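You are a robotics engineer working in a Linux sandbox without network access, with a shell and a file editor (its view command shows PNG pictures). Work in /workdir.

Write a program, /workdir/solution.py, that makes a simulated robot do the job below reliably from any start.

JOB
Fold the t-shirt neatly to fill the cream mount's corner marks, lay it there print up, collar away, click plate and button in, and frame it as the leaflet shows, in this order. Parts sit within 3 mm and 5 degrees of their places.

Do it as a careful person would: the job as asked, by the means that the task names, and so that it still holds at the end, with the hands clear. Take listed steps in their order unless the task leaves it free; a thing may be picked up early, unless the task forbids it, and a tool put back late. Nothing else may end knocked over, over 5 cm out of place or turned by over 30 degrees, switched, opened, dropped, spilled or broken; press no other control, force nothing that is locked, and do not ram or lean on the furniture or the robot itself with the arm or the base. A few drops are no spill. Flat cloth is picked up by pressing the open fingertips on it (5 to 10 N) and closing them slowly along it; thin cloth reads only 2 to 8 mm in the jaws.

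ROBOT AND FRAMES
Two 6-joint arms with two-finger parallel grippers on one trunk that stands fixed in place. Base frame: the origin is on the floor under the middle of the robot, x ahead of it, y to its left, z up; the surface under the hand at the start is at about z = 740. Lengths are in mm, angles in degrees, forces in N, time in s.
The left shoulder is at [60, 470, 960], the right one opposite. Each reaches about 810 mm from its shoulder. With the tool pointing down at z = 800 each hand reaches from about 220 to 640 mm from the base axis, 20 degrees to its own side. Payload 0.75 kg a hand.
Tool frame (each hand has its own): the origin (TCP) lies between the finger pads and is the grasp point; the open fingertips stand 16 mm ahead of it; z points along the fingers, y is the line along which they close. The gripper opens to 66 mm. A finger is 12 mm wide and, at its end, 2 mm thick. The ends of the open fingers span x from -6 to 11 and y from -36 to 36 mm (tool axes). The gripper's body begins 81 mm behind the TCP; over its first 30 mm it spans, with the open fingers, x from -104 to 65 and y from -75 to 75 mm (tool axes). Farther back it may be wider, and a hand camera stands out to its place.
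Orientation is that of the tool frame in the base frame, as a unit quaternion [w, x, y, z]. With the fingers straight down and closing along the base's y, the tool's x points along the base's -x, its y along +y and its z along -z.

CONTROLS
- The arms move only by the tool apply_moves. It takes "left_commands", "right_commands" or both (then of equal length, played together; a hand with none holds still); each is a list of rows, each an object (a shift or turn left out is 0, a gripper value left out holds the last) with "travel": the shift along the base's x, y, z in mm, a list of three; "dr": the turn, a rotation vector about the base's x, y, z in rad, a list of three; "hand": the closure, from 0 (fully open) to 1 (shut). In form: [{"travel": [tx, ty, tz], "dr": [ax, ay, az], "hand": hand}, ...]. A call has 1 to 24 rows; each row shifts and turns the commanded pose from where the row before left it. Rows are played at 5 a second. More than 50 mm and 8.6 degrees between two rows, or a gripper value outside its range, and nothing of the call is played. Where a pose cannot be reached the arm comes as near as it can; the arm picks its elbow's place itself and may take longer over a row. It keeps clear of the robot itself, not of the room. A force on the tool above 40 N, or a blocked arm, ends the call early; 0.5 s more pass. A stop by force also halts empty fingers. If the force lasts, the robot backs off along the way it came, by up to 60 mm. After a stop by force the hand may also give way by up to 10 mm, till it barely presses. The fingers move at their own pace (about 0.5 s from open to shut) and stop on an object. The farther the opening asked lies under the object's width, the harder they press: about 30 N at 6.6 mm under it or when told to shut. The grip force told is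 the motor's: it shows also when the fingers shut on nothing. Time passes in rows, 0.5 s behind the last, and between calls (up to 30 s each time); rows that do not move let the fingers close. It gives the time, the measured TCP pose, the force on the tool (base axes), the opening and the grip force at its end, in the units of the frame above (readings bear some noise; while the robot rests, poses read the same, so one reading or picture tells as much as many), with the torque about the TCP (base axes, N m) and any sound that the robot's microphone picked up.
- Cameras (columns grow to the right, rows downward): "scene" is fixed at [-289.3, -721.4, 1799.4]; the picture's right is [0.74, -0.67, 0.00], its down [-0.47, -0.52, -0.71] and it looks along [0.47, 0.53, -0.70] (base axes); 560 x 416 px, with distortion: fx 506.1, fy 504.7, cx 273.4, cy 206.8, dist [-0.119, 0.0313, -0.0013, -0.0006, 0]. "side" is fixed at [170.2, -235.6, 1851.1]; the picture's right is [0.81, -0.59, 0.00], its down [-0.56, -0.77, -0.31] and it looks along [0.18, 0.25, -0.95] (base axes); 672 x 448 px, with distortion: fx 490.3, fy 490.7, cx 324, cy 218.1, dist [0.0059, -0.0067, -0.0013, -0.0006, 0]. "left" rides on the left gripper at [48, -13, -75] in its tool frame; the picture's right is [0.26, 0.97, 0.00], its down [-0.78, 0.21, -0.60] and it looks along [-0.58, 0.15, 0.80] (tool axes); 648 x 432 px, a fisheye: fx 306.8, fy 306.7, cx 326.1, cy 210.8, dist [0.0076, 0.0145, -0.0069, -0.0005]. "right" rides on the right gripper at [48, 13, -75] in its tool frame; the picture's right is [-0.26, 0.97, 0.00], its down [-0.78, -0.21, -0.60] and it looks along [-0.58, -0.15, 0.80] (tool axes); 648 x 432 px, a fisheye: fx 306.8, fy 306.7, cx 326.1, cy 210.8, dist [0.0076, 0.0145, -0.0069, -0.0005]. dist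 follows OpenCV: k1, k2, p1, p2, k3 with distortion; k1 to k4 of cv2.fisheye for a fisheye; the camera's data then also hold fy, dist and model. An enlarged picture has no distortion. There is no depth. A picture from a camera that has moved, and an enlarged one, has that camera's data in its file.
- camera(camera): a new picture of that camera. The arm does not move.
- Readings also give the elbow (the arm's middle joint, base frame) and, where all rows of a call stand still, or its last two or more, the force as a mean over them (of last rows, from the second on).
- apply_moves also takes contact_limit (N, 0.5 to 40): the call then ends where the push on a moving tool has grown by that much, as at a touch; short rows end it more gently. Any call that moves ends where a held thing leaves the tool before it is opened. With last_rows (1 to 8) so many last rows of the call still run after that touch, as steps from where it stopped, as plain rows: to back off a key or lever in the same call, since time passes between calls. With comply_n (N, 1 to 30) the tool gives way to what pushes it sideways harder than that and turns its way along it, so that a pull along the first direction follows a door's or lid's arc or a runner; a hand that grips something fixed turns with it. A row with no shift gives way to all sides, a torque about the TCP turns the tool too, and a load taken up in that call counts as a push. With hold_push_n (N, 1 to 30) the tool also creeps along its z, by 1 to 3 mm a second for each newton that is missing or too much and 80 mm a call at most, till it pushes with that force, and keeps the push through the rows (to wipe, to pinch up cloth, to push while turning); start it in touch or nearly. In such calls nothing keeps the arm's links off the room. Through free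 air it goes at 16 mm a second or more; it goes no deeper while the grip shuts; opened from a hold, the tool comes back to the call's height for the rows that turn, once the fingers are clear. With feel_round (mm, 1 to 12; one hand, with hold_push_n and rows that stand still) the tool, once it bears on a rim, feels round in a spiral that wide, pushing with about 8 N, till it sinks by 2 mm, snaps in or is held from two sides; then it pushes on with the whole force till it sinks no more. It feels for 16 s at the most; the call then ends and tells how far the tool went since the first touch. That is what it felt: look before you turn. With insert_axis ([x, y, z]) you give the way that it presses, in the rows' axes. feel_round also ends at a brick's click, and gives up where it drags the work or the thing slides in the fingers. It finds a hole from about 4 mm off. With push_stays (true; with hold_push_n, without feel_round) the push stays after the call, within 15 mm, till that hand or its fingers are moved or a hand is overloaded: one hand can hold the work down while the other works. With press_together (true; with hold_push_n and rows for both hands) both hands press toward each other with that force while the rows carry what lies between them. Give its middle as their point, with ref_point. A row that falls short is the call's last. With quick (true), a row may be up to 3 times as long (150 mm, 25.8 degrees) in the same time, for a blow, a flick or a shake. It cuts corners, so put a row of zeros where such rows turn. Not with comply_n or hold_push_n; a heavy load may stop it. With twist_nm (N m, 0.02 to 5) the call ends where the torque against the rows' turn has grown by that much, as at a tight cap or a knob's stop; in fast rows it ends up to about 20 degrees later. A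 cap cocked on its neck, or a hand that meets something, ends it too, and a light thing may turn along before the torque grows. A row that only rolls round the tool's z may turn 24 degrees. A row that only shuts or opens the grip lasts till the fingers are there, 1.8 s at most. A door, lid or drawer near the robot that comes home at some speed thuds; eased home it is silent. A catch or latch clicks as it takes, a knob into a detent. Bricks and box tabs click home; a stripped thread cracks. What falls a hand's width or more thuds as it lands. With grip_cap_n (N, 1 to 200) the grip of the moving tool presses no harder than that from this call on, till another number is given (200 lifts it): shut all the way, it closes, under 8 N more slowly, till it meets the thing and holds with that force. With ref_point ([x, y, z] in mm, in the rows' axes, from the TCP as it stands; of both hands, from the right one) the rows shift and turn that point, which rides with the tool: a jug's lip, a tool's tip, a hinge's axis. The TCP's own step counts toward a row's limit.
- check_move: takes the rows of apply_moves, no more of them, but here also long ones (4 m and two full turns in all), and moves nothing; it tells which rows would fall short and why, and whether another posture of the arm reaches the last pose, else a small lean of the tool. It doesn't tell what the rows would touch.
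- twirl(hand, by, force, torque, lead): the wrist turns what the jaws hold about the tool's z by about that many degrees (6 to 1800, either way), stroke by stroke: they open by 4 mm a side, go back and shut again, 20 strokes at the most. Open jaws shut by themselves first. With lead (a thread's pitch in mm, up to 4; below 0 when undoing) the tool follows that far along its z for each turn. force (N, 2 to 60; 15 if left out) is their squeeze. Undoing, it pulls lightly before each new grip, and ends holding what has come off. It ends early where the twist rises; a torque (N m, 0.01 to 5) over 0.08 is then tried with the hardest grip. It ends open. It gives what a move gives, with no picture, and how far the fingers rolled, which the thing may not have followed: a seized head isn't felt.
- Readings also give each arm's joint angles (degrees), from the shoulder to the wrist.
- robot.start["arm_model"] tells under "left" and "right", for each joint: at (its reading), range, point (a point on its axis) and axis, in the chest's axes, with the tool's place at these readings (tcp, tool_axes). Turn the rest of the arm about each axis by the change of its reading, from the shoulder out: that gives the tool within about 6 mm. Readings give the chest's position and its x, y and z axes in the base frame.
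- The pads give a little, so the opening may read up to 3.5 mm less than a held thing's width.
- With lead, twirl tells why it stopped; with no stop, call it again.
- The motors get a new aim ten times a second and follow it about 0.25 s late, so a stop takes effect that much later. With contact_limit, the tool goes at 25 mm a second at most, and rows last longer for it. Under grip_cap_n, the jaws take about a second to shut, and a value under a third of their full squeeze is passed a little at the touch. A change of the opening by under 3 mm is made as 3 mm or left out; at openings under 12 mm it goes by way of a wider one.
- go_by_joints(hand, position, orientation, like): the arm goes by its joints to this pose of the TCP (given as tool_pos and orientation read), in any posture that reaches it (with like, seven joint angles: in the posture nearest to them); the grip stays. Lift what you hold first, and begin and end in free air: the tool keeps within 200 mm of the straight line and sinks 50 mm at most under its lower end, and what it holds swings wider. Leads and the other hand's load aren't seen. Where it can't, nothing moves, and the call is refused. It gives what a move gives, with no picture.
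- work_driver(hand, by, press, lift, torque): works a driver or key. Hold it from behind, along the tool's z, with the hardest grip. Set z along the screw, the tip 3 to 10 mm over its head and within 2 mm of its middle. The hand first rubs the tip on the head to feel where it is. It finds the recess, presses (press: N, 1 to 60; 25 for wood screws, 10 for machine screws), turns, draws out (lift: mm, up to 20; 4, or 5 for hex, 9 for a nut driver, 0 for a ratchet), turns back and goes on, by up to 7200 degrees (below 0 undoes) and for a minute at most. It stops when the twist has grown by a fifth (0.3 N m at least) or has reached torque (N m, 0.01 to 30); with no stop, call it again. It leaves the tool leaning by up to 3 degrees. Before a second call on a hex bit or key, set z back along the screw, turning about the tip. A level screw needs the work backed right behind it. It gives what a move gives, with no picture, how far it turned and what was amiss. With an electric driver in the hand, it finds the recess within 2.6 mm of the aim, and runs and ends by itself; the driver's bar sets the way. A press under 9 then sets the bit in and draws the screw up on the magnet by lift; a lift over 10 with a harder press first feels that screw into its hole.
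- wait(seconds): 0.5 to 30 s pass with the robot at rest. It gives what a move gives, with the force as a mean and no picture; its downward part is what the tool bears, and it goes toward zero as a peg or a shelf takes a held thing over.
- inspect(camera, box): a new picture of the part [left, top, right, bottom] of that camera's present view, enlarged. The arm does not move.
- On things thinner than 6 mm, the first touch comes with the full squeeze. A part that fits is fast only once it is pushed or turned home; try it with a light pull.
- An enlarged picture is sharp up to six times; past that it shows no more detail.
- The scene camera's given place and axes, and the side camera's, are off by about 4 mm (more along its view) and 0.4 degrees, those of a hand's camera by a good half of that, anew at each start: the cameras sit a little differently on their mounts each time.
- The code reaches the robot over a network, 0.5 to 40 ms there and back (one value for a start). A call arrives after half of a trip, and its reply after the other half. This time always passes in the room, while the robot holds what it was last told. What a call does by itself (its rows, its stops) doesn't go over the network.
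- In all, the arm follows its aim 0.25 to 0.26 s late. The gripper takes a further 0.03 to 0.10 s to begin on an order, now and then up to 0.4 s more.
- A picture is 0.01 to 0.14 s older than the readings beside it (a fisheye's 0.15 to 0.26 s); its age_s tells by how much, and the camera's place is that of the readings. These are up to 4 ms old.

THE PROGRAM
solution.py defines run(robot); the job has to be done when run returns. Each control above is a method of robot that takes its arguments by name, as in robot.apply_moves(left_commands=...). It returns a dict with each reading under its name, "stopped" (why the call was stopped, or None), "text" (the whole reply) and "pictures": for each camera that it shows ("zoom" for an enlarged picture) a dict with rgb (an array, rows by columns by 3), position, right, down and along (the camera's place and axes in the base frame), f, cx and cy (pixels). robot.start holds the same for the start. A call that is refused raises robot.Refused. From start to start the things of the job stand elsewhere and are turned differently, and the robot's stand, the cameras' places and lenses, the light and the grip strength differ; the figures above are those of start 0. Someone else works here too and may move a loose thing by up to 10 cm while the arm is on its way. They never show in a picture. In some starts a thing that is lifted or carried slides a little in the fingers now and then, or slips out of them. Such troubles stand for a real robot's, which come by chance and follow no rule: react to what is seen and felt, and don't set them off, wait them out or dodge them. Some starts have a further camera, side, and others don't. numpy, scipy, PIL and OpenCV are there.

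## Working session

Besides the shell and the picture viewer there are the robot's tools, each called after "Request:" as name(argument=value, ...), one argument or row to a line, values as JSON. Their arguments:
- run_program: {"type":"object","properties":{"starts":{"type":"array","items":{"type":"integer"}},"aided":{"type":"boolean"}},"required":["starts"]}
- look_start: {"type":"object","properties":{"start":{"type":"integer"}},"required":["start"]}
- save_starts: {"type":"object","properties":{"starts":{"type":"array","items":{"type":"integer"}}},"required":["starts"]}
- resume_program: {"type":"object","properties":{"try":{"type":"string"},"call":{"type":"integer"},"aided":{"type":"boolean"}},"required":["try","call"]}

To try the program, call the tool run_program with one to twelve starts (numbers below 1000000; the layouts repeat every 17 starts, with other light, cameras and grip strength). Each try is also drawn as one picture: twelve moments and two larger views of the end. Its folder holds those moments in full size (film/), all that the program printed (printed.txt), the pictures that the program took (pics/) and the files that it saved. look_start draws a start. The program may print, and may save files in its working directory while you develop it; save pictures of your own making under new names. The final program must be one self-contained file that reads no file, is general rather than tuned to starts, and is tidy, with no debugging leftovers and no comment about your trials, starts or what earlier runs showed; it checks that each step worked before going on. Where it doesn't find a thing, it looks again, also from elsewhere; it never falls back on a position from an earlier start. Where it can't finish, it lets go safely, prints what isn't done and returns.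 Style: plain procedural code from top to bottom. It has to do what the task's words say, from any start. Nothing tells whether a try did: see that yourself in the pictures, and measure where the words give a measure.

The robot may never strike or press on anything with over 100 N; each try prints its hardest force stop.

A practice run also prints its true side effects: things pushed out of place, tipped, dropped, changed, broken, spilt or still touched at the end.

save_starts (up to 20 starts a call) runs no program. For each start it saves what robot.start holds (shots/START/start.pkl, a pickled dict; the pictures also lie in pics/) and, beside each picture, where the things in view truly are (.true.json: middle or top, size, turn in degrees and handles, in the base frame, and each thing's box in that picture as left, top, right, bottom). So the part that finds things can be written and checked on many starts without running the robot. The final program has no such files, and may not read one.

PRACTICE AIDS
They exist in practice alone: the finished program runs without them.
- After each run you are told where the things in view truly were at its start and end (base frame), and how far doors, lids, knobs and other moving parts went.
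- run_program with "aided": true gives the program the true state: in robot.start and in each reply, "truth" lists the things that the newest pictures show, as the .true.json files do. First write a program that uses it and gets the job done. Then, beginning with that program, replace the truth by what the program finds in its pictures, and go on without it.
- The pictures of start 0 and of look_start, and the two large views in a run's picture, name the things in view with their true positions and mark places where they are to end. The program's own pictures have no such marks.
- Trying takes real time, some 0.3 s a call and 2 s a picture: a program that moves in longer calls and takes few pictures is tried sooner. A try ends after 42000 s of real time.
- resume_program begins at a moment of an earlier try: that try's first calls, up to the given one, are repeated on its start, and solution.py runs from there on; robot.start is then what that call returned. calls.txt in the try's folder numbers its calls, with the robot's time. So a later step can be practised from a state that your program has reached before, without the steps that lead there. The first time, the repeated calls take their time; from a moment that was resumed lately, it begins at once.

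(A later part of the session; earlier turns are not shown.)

Request:
run_program(
  starts=[374,375,376,377,378,379,380,381,382,383,384,385],
  aided=true,
)

```text
start 374: the program ran to its end; ended at 790 s after 587 calls; force stops 0; side effects: none; picture: runs/060_start374/film.png
truly, at the start (base frame, mm): yellow baby t-shirt middle [451.0, 34.0, 763.0], its own corners (two of the hem, then the upper outer ends) [[493.0, -27.0, 775.0], [345.0, 9.0, 742.0], [461.0, 131.0, 741.0], [516.0, -15.0, 767.0]], the middle of its top edge [504.0, -27.0, 742.0], 25% lying open; open box frame middle [417.0, 362.0, 764.0], turned -8.0 degrees; keepsake plate middle [308.0, -364.0, 749.0], turned -121.0 degrees; keepsake button middle [310.0, -100.0, 748.0], turned 101.0 degrees; peg holder middle [233.0, -252.0, 744.0], turned -90.0 degrees; leaflet middle [734.0, 12.0, 873.0], turned -86.0 degrees
truly, at the end (base frame, mm): yellow baby t-shirt middle [404.0, -250.0, 763.0], its own corners (two of the hem, then the upper outer ends) [[491.0, -223.0, 762.0], [483.0, -262.0, 762.0], [406.0, -313.0, 757.0], [412.0, -235.0, 767.0]], the middle of its top edge [483.0, -239.0, 766.0], 27% lying open; open box frame middle [411.0, -247.0, 764.0], turned -90.0 degrees; keepsake plate middle [291.0, -247.0, 750.0], turned -90.0 degrees; keepsake button middle [529.0, -247.0, 751.0], turned 66.0 degrees
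Done.

start 375: the program ran to its end; ended at 652 s after 474 calls; force stops 0; side effects: none; picture: runs/060_start375/film.png
truly, at the start (base frame, mm): yellow baby t-shirt middle [513.0, 73.0, 763.0], its own corners (two of the hem, then the upper outer ends) [[569.0, 24.0, 775.0], [417.0, 22.0, 742.0], [499.0, 168.0, 741.0], [588.0, 41.0, 767.0]], the middle of its top edge [579.0, 28.0, 742.0], 25% lying open; open box frame middle [546.0, 376.0, 764.0], turned -80.0 degrees; keepsake plate middle [593.0, -114.0, 748.0], turned -100.0 degrees; keepsake button middle [363.0, -365.0, 748.0], turned 170.0 degrees; peg holder middle [333.0, -253.0, 744.0], turned -90.0 degrees
truly, at the end (base frame, mm): yellow baby t-shirt middle [498.0, -253.0, 763.0], its own corners (two of the hem, then the upper outer ends) [[584.0, -239.0, 761.0], [568.0, -271.0, 761.0], [515.0, -280.0, 759.0], [489.0, -185.0, 750.0]], the middle of its top edge [579.0, -249.0, 763.0], 26% lying open; open box frame middle [510.0, -246.0, 764.0], turned -90.0 degrees; keepsake plate middle [391.0, -248.0, 750.0], turned -90.0 degrees; keepsake button middle [629.0, -248.0, 751.0], turned 172.0 degrees
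Not done: set the frame (the frame does not sit round the mount).

start 376: the program ran to its end; ended at 449 s after 316 calls; force stops 0; side effects: none; picture: runs/060_start376/film.png
truly, at the start (base frame, mm): yellow baby t-shirt middle [536.0, 29.0, 763.0], its own corners (two of the hem, then the upper outer ends) [[577.0, -32.0, 775.0], [430.0, 4.0, 742.0], [546.0, 125.0, 741.0], [601.0, -21.0, 767.0]], the middle of its top edge [589.0, -32.0, 742.0], 25% lying open; open box frame middle [466.0, 253.0, 764.0], turned -93.0 degrees; keepsake plate middle [317.0, -222.0, 748.0], turned 51.0 degrees; keepsake button middle [371.0, -127.0, 748.0], turned -29.0 degrees; peg holder middle [333.0, -352.0, 744.0], turned -90.0 degrees
truly, at the end (base frame, mm): yellow baby t-shirt middle [499.0, -352.0, 762.0], its own corners (two of the hem, then the upper outer ends) [[574.0, -337.0, 759.0], [570.0, -354.0, 765.0], [507.0, -388.0, 758.0], [513.0, -309.0, 758.0]], the middle of its top edge [581.0, -359.0, 769.0], 24% lying open; open box frame middle [509.0, -348.0, 764.0], turned -90.0 degrees; keepsake plate middle [391.0, -347.0, 750.0], turned -90.0 degrees; keepsake button middle [629.0, -347.0, 751.0], turned -60.0 degrees
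Done.

start 377: the program ran to its end; ended at 384 s after 268 calls; force stops 0; side effects: none; picture: runs/060_start377/film.png
truly, at the start (base frame, mm): yellow baby t-shirt middle [463.0, 123.0, 763.0], its own corners (two of the hem, then the upper outer ends) [[519.0, 74.0, 775.0], [367.0, 72.0, 742.0], [449.0, 218.0, 741.0], [538.0, 91.0, 767.0]], the middle of its top edge [529.0, 78.0, 742.0], 25% lying open; open box frame middle [541.0, 405.0, 764.0], turned -4.0 degrees; keepsake plate middle [396.0, -79.0, 749.0], turned 90.0 degrees; keepsake button middle [275.0, -337.0, 748.0], turned -88.0 degrees; peg holder middle [283.0, -203.0, 744.0], turned -90.0 degrees
truly, at the end (base frame, mm): yellow baby t-shirt middle [454.0, -195.0, 763.0], its own corners (two of the hem, then the upper outer ends) [[539.0, -196.0, 763.0], [535.0, -237.0, 762.0], [455.0, -233.0, 760.0], [469.0, -147.0, 758.0]], the middle of its top edge [531.0, -196.0, 765.0], 26% lying open; open box frame middle [461.0, -197.0, 764.0], turned -90.0 degrees; keepsake plate middle [341.0, -198.0, 750.0], turned -90.0 degrees; keepsake button middle [579.0, -198.0, 751.0], turned -32.0 degrees
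Done.

start 378: the program ran to its end; ended at 662 s after 474 calls; force stops 0; side effects: none; picture: runs/060_start378/film.png
truly, at the start (base frame, mm): yellow baby t-shirt middle [513.0, -127.0, 763.0], its own corners (two of the hem, then the upper outer ends) [[569.0, -176.0, 775.0], [417.0, -178.0, 742.0], [499.0, -32.0, 741.0], [588.0, -159.0, 767.0]], the middle of its top edge [579.0, -172.0, 742.0], 25% lying open; open box frame middle [529.0, 120.0, 764.0], turned 92.0 degrees; keepsake plate middle [473.0, -260.0, 748.0], turned -100.0 degrees; keepsake button middle [317.0, -188.0, 748.0], turned -140.0 degrees; peg holder middle [333.0, -453.0, 744.0], turned -90.0 degrees; leaflet middle [793.0, -271.0, 873.0], turned -79.0 degrees
truly, at the end (base frame, mm): yellow baby t-shirt middle [497.0, -444.0, 762.0], its own corners (two of the hem, then the upper outer ends) [[592.0, -432.0, 767.0], [586.0, -459.0, 769.0], [490.0, -462.0, 766.0], [510.0, -419.0, 758.0]], the middle of its top edge [566.0, -447.0, 766.0], 26% lying open; open box frame middle [516.0, -448.0, 773.0], turned 87.0 degrees; keepsake plate middle [391.0, -447.0, 750.0], turned -90.0 degrees; keepsake button middle [629.0, -448.0, 751.0], turned 174.0 degrees; peg holder middle [333.0, -453.0, 744.0], turned -90.0 degrees
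Done.

start 379: the program ran to its end; ended at 653 s after 518 calls; force stops 0; side effects: none; picture: runs/060_start379/film.png
truly, at the start (base frame, mm): yellow baby t-shirt middle [470.0, -33.0, 763.0], its own corners (two of the hem, then the upper outer ends) [[535.0, -68.0, 774.0], [391.0, -110.0, 752.0], [435.0, 62.0, 741.0], [553.0, -45.0, 767.0]], the middle of its top edge [545.0, -64.0, 742.0], 26% lying open; open box frame middle [450.0, 294.0, 764.0], turned 5.0 degrees; keepsake plate middle [409.0, -146.0, 747.0], turned -103.0 degrees; keepsake button middle [318.0, -327.0, 748.0], turned 86.0 degrees; peg holder middle [283.0, -303.0, 744.0], turned -90.0 degrees
truly, at the end (base frame, mm): yellow baby t-shirt middle [450.0, -295.0, 762.0], its own corners (two of the hem, then the upper outer ends) [[545.0, -275.0, 755.0], [525.0, -311.0, 761.0], [446.0, -331.0, 760.0], [426.0, -244.0, 759.0]], the middle of its top edge [528.0, -281.0, 764.0], 25% lying open; open box frame middle [459.0, -296.0, 764.0], turned -90.0 degrees; keepsake plate middle [341.0, -298.0, 750.0], turned -90.0 degrees; keepsake button middle [579.0, -298.0, 751.0], turned -98.0 degrees
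Done.

start 380: the program ran to its end; ended at 517 s after 380 calls; force stops 0; side effects: none; picture: runs/060_start380/film.png
truly, at the start (base frame, mm): yellow baby t-shirt middle [481.0, -27.0, 763.0], its own corners (two of the hem, then the upper outer ends) [[542.0, -68.0, 775.0], [392.0, -89.0, 742.0], [454.0, 67.0, 741.0], [559.0, -48.0, 767.0]], the middle of its top edge [552.0, -63.0, 742.0], 25% lying open; open box frame middle [407.0, 307.0, 764.0], turned 6.0 degrees; keepsake plate middle [336.0, -92.0, 748.0], turned -62.0 degrees; keepsake button middle [340.0, -168.0, 748.0], turned 50.0 degrees; peg holder middle [283.0, -303.0, 744.0], turned -90.0 degrees; leaflet middle [706.0, -6.0, 873.0], turned -88.0 degrees
truly, at the end (base frame, mm): yellow baby t-shirt middle [449.0, -299.0, 762.0], its own corners (two of the hem, then the upper outer ends) [[523.0, -292.0, 759.0], [528.0, -313.0, 762.0], [454.0, -354.0, 765.0], [455.0, -259.0, 758.0]], the middle of its top edge [532.0, -300.0, 765.0], 25% lying open; open box frame middle [461.0, -296.0, 764.0], turned 90.0 degrees; keepsake plate middle [341.0, -298.0, 750.0], turned -90.0 degrees; keepsake button middle [579.0, -298.0, 751.0], turned 27.0 degrees
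Done.

start 381: the program ran to its end; ended at 493 s after 360 calls; force stops 1, the hardest at 42 N; side effects: none; picture: runs/060_start381/film.png
truly, at the start (base frame, mm): yellow baby t-shirt middle [507.0, -26.0, 763.0], its own corners (two of the hem, then the upper outer ends) [[551.0, -85.0, 775.0], [403.0, -55.0, 742.0], [513.0, 71.0, 741.0], [574.0, -73.0, 767.0]], the middle of its top edge [562.0, -85.0, 742.0], 25% lying open; open box frame middle [484.0, 310.0, 764.0], turned -67.0 degrees; keepsake plate middle [329.0, -140.0, 748.0], turned -120.0 degrees; keepsake button middle [292.0, -430.0, 748.0], turned 155.0 degrees; peg holder middle [283.0, -303.0, 744.0], turned -90.0 degrees
truly, at the end (base frame, mm): yellow baby t-shirt middle [450.0, -292.0, 762.0], its own corners (two of the hem, then the upper outer ends) [[524.0, -282.0, 761.0], [521.0, -296.0, 761.0], [468.0, -338.0, 758.0], [447.0, -278.0, 765.0]], the middle of its top edge [535.0, -295.0, 754.0], 25% lying open; open box frame middle [459.0, -315.0, 769.0], turned -90.0 degrees; keepsake plate middle [341.0, -298.0, 750.0], turned -90.0 degrees; keepsake button middle [579.0, -298.0, 751.0], turned -137.0 degrees
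Done.

start 382: the program ran to its end; ended at 686 s after 578 calls; force stops 0; side effects: none; picture: runs/060_start382/film.png
truly, at the start (base frame, mm): yellow baby t-shirt middle [471.0, -216.0, 763.0], its own corners (two of the hem, then the upper outer ends) [[535.0, -253.0, 774.0], [386.0, -289.0, 745.0], [439.0, -122.0, 741.0], [553.0, -231.0, 767.0]], the middle of its top edge [545.0, -250.0, 742.0], 26% lying open; open box frame middle [428.0, 134.0, 764.0], turned 101.0 degrees; keepsake plate middle [401.0, -323.0, 748.0], turned 39.0 degrees; keepsake button middle [318.0, -117.0, 748.0], turned 48.0 degrees; peg holder middle [283.0, -502.0, 744.0], turned -90.0 degrees; leaflet middle [739.0, -115.0, 873.0], turned -96.0 degrees
truly, at the end (base frame, mm): yellow baby t-shirt middle [450.0, -502.0, 763.0], its own corners (two of the hem, then the upper outer ends) [[524.0, -491.0, 760.0], [519.0, -528.0, 761.0], [456.0, -565.0, 759.0], [451.0, -474.0, 758.0]], the middle of its top edge [530.0, -505.0, 758.0], 25% lying open; open box frame middle [461.0, -497.0, 764.0], turned 90.0 degrees; keepsake plate middle [341.0, -497.0, 750.0], turned -90.0 degrees; keepsake button middle [579.0, -497.0, 751.0], turned -12.0 degrees; peg holder middle [283.0, -502.0, 744.0], turned -90.0 degrees
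Done.

start 383: the program ran to its end; ended at 147 s after 88 calls; force stops 0; side effects: none; picture: runs/060_start383/film.png
truly, at the start (base frame, mm): yellow baby t-shirt middle [558.0, 34.0, 763.0], its own corners (two of the hem, then the upper outer ends) [[622.0, -2.0, 775.0], [474.0, -34.0, 742.0], [525.0, 126.0, 741.0], [638.0, 18.0, 767.0]], the middle of its top edge [632.0, 3.0, 742.0], 25% lying open; open box frame middle [482.0, 337.0, 764.0], turned 70.0 degrees; keepsake plate middle [387.0, -53.0, 748.0], turned -170.0 degrees; keepsake button middle [286.0, -380.0, 748.0], turned -54.0 degrees; peg holder middle [333.0, -252.0, 744.0], turned -90.0 degrees
truly, at the end (base frame, mm): yellow baby t-shirt middle [367.0, -27.0, 748.0], its own corners (two of the hem, then the upper outer ends) [[260.0, -113.0, 755.0], [268.0, 127.0, 739.0], [536.0, 55.0, 748.0], [295.0, -188.0, 746.0]], the middle of its top edge [406.0, -116.0, 742.0], 61% lying open; open box frame middle [482.0, 337.0, 764.0], turned 70.0 degrees; keepsake plate middle [473.0, -502.0, 748.0], turned 175.0 degrees; keepsake button middle [286.0, -380.0, 748.0], turned -54.0 degrees
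Not done: fold the shirt, lay it on the mount, click the plate in, click the button in, set the frame (the shirt does not lie flat).

start 384: the program ran to its end; ended at 484 s after 355 calls; force stops 0; side effects: none; picture: runs/060_start384/film.png
truly, at the start (base frame, mm): yellow baby t-shirt middle [513.0, 73.0, 763.0], its own corners (two of the hem, then the upper outer ends) [[569.0, 24.0, 775.0], [417.0, 23.0, 742.0], [499.0, 169.0, 741.0], [588.0, 41.0, 767.0]], the middle of its top edge [579.0, 28.0, 742.0], 25% lying open; open box frame middle [546.0, 341.0, 764.0], turned -75.0 degrees; keepsake plate middle [371.0, -115.0, 748.0], turned 132.0 degrees; keepsake button middle [515.0, -98.0, 748.0], turned 111.0 degrees; peg holder middle [333.0, -252.0, 744.0], turned -90.0 degrees
truly, at the end (base frame, mm): yellow baby t-shirt middle [501.0, -249.0, 762.0], its own corners (two of the hem, then the upper outer ends) [[584.0, -237.0, 759.0], [589.0, -268.0, 760.0], [515.0, -269.0, 758.0], [517.0, -229.0, 760.0]], the middle of its top edge [576.0, -246.0, 757.0], 24% lying open; open box frame middle [509.0, -249.0, 764.0], turned -90.0 degrees; keepsake plate middle [391.0, -247.0, 750.0], turned -91.0 degrees; keepsake button middle [629.0, -247.0, 751.0], turned 91.0 degrees
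Done.

start 385: the program ran to its end; ended at 396 s after 276 calls; force stops 0; side effects: none; picture: runs/060_start385/film.png
truly, at the start (base frame, mm): yellow baby t-shirt middle [513.0, 73.0, 763.0], its own corners (two of the hem, then the upper outer ends) [[569.0, 24.0, 775.0], [417.0, 23.0, 742.0], [499.0, 169.0, 741.0], [588.0, 41.0, 767.0]], the middle of its top edge [579.0, 28.0, 742.0], 25% lying open; open box frame middle [545.0, 365.0, 764.0], turned 120.0 degrees; keepsake plate middle [546.0, -116.0, 748.0], turned 103.0 degrees; keepsake button middle [344.0, -137.0, 748.0], turned 35.0 degrees; peg holder middle [333.0, -252.0, 744.0], turned -90.0 degrees
truly, at the end (base frame, mm): yellow baby t-shirt middle [500.0, -244.0, 763.0], its own corners (two of the hem, then the upper outer ends) [[588.0, -235.0, 759.0], [585.0, -258.0, 764.0], [510.0, -284.0, 760.0], [488.0, -198.0, 758.0]], the middle of its top edge [576.0, -239.0, 758.0], 26% lying open; open box frame middle [510.0, -247.0, 764.0], turned 90.0 degrees; keepsake plate middle [391.0, -247.0, 750.0], turned -90.0 degrees; keepsake button middle [629.0, -247.0, 751.0], turned 16.0 degrees
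Done.
```

```bash
cd /workdir; tools/parts 60; for s in 375 378 381 384; do W=200 tools/g 60 '^(air|sits|frame|down \[.*\] \[)|STOP' $s | grep -v "^down.* 7[0-9][0-9]\.[0-9] " | head -24; done
```

```text
374 | take b0/0 psi12(11/10) put STOP#101left | take p3/3 pecks2:-0.1,5.5 press17! | take b0/1 MISSED 0.0 | take b32/33 psi18(18/15) pecks19:2.1,0.4 STOP#371left pecks10:1.8,1.5 | take b180/30 psi167(167/165) put | take b180/125 psi148(148/145) put | take b93/95 psi58(58/59) put | take b32/33 psi18(18/19) pecks1:0.0,3.1 press17!
375 | take p1/0 put | take p1/0 pecks1:0.0,4.8 press17! | take b0/0 psi12(12/11) pecks3:0.3,6.0 press17!
376 | take p1/0 put | take b0/0 psi12(12/10) put | take p1/0 pecks1:0.0,5.2 press17! | take b0/1 psi13(13/11) pecks3:1.1,5.0 press17!
377 | take p2/3 put | take p1/0 pecks1:0.0,3.7 press17! | take b0/0 psi12(12/11) pecks1:0.0,3.8 press17!
378 | take p1/0 put | take b0/0 psi12(12/11) put | take p1/0 pecks1:0.0,3.7 press17 press23! | take b0/1 psi13(13/11) pecks1:0.0,4.9 press17!
379 | take b32/33 psi23(23/24) put | take p38/38 put | take p1/0 pecks3:0.6,5.3 press17! | take b0/1 psi11(10/9) pecks1:0.0,5.5 press17!
380 | take p1/0 put | take b0/0 MISSED 0.0 | take b0/0 psi12(12/11) put | take p1/0 pecks4:0.9,6.0 press17! | take b0/0 psi12(12/11) pecks2:0.1,5.6 press17!
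381 | take p2/0 put | take p2/0 pecks1:0.0,5.5 press17! | take b0/0 psi14(13/10) pecks1:0.0,4.4 press17! STOP#319
382 | take b0/0 psi12(12/11) put STOP#343left | take p38/38 put | take p1/0 pecks1:0.0,5.7 press17! | take b0/1 psi12(11/10) pecks1:0.0,5.8 press17!
383 | take p2/0 put
384 | take p1/0 put | take b0/0 psi13(13/11) put | take p1/0 pecks3:0.2,5.9 press17! | take b0/1 psi14(13/11) pecks5:0.4,4.5 press17!
385 | take p1/0 put | take b0/0 psi12(12/10) put | take p38/38 pecks1:0.0,5.3 press17! | take b0/0 psi12(12/10) pecks1:0.0,4.0 press17!
== 060_start375
sits [ 36.3 623. 39. ] 0.0 10.0
frame left [548.6 378.1 788. ] 10.1 0.0
sits [-25.6 249.2 39. ] 0.0 -0.3
frame right [488.4 2.2 788. ] -0.4 0.0
air 50 (([-0.3, -4.7, 93. ]), ([-0.5, -4.6, 5.3]), ([-0.6, -0.6, -0.1]))
air 30 (([ 0.8, 2.9, 67.4]), ([-0.1, 2.6, -1.3]), ([-1.3, -0.3, -0. ]))
air 16 (([ 1.2, 0.9, 54.1]), ([ 0.4, 0.4, -0.6]), ([-0.6, -0.2, 0.2]))
down [ 1. -1. 45.9] [ 0. -0.4 0.1]
down [ 2.6 -1. 44.9] [ 0. -0.5 -0.2]
sits [ 1.4 0.4 45.5] 1.5 -0.1
frame right [ 514.3 -249.8 795.7] -0.2 1.4
air 50 (([ 1.2, -1.8, 81.4]), ([ 0.1, 0.4, -6.1]), ([-1.3, 0.4, -0.6]))
air 30 (([-0.5, 0.3, 66.6]), ([ 0.3, 0.7, -2.4]), ([0.4, 0.5, 0.3]))
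air 16 (([ 0.6, 0.1, 54.3]), ([ 0.4, 0.2, -0.6]), ([ 0. , 0.3, -0.2]))
down [ 1.3 -1.3 41. ] [-0.2 -0.4 -0.2]
sits [ 0.9 -0.5 44.2] 1.3 0.0
frame right [ 514.2 -248.5 792. ] -0.0 0.7
air 50 (([-0.2, -6.3, 87.9]), ([-0.1, -7. , -0.2]), ([-3.1, 3.9, 0.4]))
air 30 (([ 0.7, 4.2, 58.3]), ([ -0.1, 4.3, -10.2]), ([-5.8, -0.4, -0.1]))
air 16 (([ 3.4, 4.4, 53.6]), ([ 0.7, 3.6, -6. ]), ([-0.9, -0. , -0.1]))
down [ 2.3 -2.9 47.3] [ 0.3 -0.5 -0.2]
down [ 2.8 -0.7 36.2] [-0.3 -0.2 -0.1]
sits [ 0.2 7.5 48.5] 2.8 -0.6
== 060_start378
frame left [530.4 121.3 788. ] 1.9 0.0
sits [-30. 737.1 39. ] 0.0 0.9
frame left [481.7 295.1 788. ] 0.9 0.0
sits [-25.7 446.9 39. ] 0.0 -0.2
frame right [485.9 -1. 788. ] -0.2 0.0
air 50 (([-0.6, 1. , 87.5]), ([-0.4, 0.8, -1.6]), ([-0.7, -0.5, -0. ]))
air 30 (([-3.1, 2.4, 65.7]), ([-3.7, 3. , -2.3]), ([-2.5, -1.2, 1.3]))
air 16 (([-5.4, -0.6, 56.2]), ([-3.9, -0.8, 2.7]), ([ 1.7, -0.9, 1.4]))
down [-0.1 -1.6 45.3] [ 0.2 -0.7 -0.1]
down [ 0.9 -1.3 43.4] [-0.1 0. 0. ]
sits [ 4. -7.4 43.9] 1.2 -3.3
frame right [ 515.7 -456.9 786.9] -3.0 1.6
air 50 (([ 1.6, 3.1, 93.2]), ([1.8, 3.6, 2.8]), ([-0.1, -1.5, -0.3]))
air 30 (([-2. , 3.6, 66.8]), ([-2.2, 4.1, 0. ]), ([-2. , -1.2, 1.3]))
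air 16 (([-5.1, 0.9, 58. ]), ([-5.5, 0.4, 3.7]), ([ 1.8, -1.7, 1.8]))
down [ 0.7 -0.2 46.6] [-0.1 -0.6 -0.1]
down [ 2.5 -0.5 42.8] [-0.1 -0.6 0. ]
sits [ 4.6 -0.6 35.5] 6.6 -1.9
frame right [ 515. -448. 785.9] -2.9 4.7
air 50 (([ 1. , 1.2, 97.7]), ([1.5, 1.6, 9.5]), ([ 3.6, -0.5, 0.5]))
air 30 (([-1.3, 4.1, 67.7]), ([-1.6, 3.9, 0.3]), ([-1.8, -1.1, 1.1]))
air 16 (([-4.3, -0.3, 58. ]), ([-4.1, -0. , 3.7]), ([ 2. , -1. , 1.5]))
down [ 1.1 -0.5 47.2] [ 0. -0.2 0. ]
== 060_start381
frame left [484.5 308.3 788. ] 23.2 0.0
sits [-33.3 628.3 39. ] 0.0 -0.5
frame left [427.5 330.6 788. ] -0.6 0.0
sits [-11.2 297.6 39. ] 0.0 -0.3
frame right [449.5 -0.1 788. ] -0.3 0.0
air 50 (([ 0.1, -2.1, 84.7]), ([ 0.1, -1. , -2.6]), ([-1. , -0.7, -0.4]))
air 30 (([ 1.3, -0.9, 69.4]), ([ 0.1, -0.1, -0. ]), ([-0. , 0.1, -0.1]))
air 16 (([ 3.3, 17. , 71. ]), ([ 2.9, 17.4, 15.6]), ([ 1.3, 0.1, -0.3]))
down [ 0.3 1. 52. ] [ 0.2 -0.4 0.3]
down [ 5.1 1.6 40.1] [ 0.2 -1. -0. ]
sits [ -3.9 -19.4 36.3] 0.3 0.4
frame right [ 454.8 -319. 785.3] 1.6 1.7
air 50 (([ 5.1, -1. , 82.5]), ([ 4.6, 0. , -6. ]), ([-0.1, 1.8, -1.6]))
air 30 (([-0.9, 0.3, 68.4]), ([ 0. , -0.1, 0.2]), ([ 0.2, 0.2, -0.1]))
air 16 (([ 2. , 16.7, 68.2]), ([ 2.7, 16.6, 14.5]), ([ 1.2, 0.4, -0.4]))
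down [ 1. 0.8 49.6] [-0.3 -0.7 0.3]
down [ 4.5 0.9 41.3] [ 0.4 -1.4 0.2]
sits [-6.9 2.9 42.4] 5.7 4.3
#319 {right: 6}  t=448.1 | r [466, -400, 789] e[5.2, -1.6, -18.5] F[1, 0, 2] g13.0 [stopped in row 2 (right hand): the force on the tool passed its limit at 42 N ] STOP
sits [-3.1 -9.6 39.8] 1.1 1.8
sits [-4.7 -9.2 37.7] 0.8 2.2
frame right [ 454.8 -308.3 785.6] 2.5 1.2
air 50 (([ 2.9, 1.2, 88.2]), ([2.9, 1.7, 0.1]), ([-0.3, 0.9, -0.6]))
== 060_start384
sits [ 37. 589.5 39. ] 0.0 14.6
frame left [541.7 348.3 788. ] 14.8 0.1
sits [-14.9 246.5 39. ] 0.0 0.0
frame right [491.1 -0.5 788. ] 0.1 0.0
air 50 (([-2.9, -2.3, 88.5]), ([-3.3, -1.2, 1.2]), ([-0.4, 0.8, 0.5]))
air 30 (([-0.5, -0.3, 62.9]), ([ 1.3, 0.8, -4.2]), ([-0.8, -0.6, -0.5]))
air 16 (([-1.7, 1.1, 50.6]), ([-0.5, 1.8, -2.8]), ([-1. , -1. , -0.5]))
down [ 0.3 0.6 39.9] [-0.1 -0.4 -0.3]
sits [ 2.4 4.1 31.9] 2.1 -0.5
frame right [ 508.8 -238.2 778.5] -1.3 3.4
air 50 (([-1.6, -4.9, 89.5]), ([-0.3, -4.7, 3.9]), ([0.2, 1.4, 0.3]))
air 30 (([-0. , -0.6, 67.9]), ([-0.7, 0.1, -0.2]), ([-0.7, -0.2, -0.2]))
air 16 (([ 2.7, 2.5, 51.1]), ([ 1.1, 2.1, -3.5]), ([-0.7, -1.1, -0.2]))
down [ 0.7 2. 37.5] [-0.1 -0.3 -0.1]
sits [ 0.7 2.5 34. ] 1.7 -0.7
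Done.
```

```bash
cd /workdir; W=220 tools/g 60 '^(heap|moved|pinch|scoop|hem|caught|flat)|STOP' 383; tail -n 14 runs/060_start383/log.txt | cut -c1-260; tools/v 60 findheap,held,findlaid 4 380 383
```

```text
== 060_start383
heap [466.8 -31.7 745. ] 73.8 [-2.3 -4.3 -5. ] [167.5 -0.7 -5. ] [1.2 3.6]
moved 0
pinch [(left, ([486.7, -32.3, 744. ]), ([-1.9, -0.2, -1.3]), 3, 3.0)]
scoop 0 [0.6 1.1 5.3] 4.5
scoop -0.8 [-0.3 3. 7.6] 3.4
hem 2.9 3.4
caught (([-1.5, 2.8, -0.9]), ([ 42.5, 16.8, -30.9]), ([-2.8, 1.4, -0.2]))
flat [230. -90.5 745. ] 30.4 59051 [ 26.5 73.3 101.4] [[-22, 111, 145, 69, 35], [130, 122, 126, 94, 60]]
Not done: fold the shirt, lay it on the mount, click the plate in, click the button in, set the frame (the shirt does not lie flat).
#79 inspect {'camera': 'side', 'box': [281, 192, 477, 387]} real 2.0/1345
caught (array([-1.5,  2.8, -0.9]), array([ 42.5,  16.8, -30.9]), array([-2.8,  1.4, -0.2]))
CLOSE 8 row 2
#80 apply_moves {'left_commands': 24, 'right_commands': 24} real 166.9/1512 t=132.1 | l [411, 116, 842] e[113.3, -5.7, 89.6] F[1, -1, 3] g2.9 | r [410, -119, 842] e[112.1, 2.6, 90.4] F[1, 3, 4] g3.4
#81 apply_moves {'left_commands': 5, 'right_commands': 5} real 55.4/1568 t=133.6 | l [297, 119, 755] e[-1.3, -3.2, 3.2] F[2, -3, 3] g2.9 | r [297, -120, 756] e[-1.1, 1.8, 3.6] F[1, 2, 4] g3.4
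#82 apply_moves {'left_commands': 4, 'right_commands': 4} real 157.4/1725 t=139.8 | l [300, 125, 779] e[1.7, 2.7, -3.1] F[-1, 0, -5] g23.8 | r [299, -125, 778] e[0.7, -2.8, -4.5] F[-1, 0, -6] g24.3
#83 apply_moves {'left_commands': 15, 'right_commands': 15} real 18.9/1744 t=143.4 | l [169, 636, 1040] e[-0.6, -3.8, 0.1] F[-2, -5, -5] g23.8 | r [170, -640, 1042] e[0.1, -0.2, 2.0] F[-2, 4, -5] g24.3
#84 inspect {'camera': 'side', 'box': [196, 113, 477, 385]} real 1.6/1746
#85 inspect {'camera': 'scene', 'box': [174, 154, 378, 287]} real 1.2/1747
flat [230.  -90.5 745. ] 30.4 59051 [ 26.5  73.3 101.4] [[-22, 111, 145, 69, 35], [130, 122, 126, 94, 60]]
#86 apply_moves {'left_commands': 3} real 3.1/1750 t=144.8 | l [169, 642, 1040] e[-0.7, 2.3, 0.1] F[-2, -5, -5] g35.8
#87 apply_moves {'right_commands': 3} real 2.6/1753 t=145.9 | r [169, -640, 1039] e[-0.6, -0.3, -1.1] F[0, -2, 4] g36.5
#88 apply_moves {'left_commands': 2, 'right_commands': 2} real 2.6/1755 t=146.9 | l [171, 639, 1039] e[1.0, -1.0, -1.1] F[2, 6, 4] g35.8 | r [170, -640, 1039] e[-0.4, 0.3, -0.6] F[-2, 1, -5] g36.5
FINISHED
```

View /tmp/m.png

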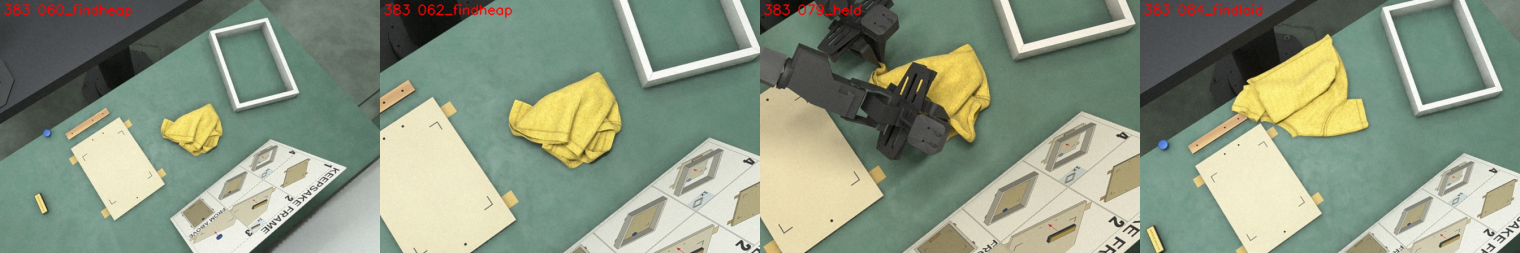

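```bash
cd /workdir; ls; ls dev tools; wc -l dev/*.py; cat tools/b
```

```text
__pycache__
dev
old
pics
runs
shots
solution.py
start0
tools
dev:
an.py
base.py
devtools.py
e034.txt
e050.txt
full.txt
full_noside.txt
geo.py
p_1vision.py
p_2calib.py
p_3things.py
p_4parts.py
p_5frame.py
p_6shirt.py
p_7fold.py
p_8run.py

tools:
__pycache__
b
cloth
g
l
mont.py
moves
o
parts
pk
rep.py
v
   69 dev/an.py
  292 dev/base.py
  116 dev/devtools.py
   18 dev/geo.py
  196 dev/p_1vision.py
  185 dev/p_2calib.py
  194 dev/p_3things.py
  409 dev/p_4parts.py
  121 dev/p_5frame.py
  153 dev/p_6shirt.py
  295 dev/p_7fold.py
   31 dev/p_8run.py
 2079 total
#!/bin/bash
# usage: tools/b exp.py  (experiment on stdin if no file)
cd /workdir
cat dev/base.py $(ls dev/p_*.py 2>/dev/null) dev/devtools.py > solution.py
cat >> solution.py
python3 -m py_compile solution.py && date
```

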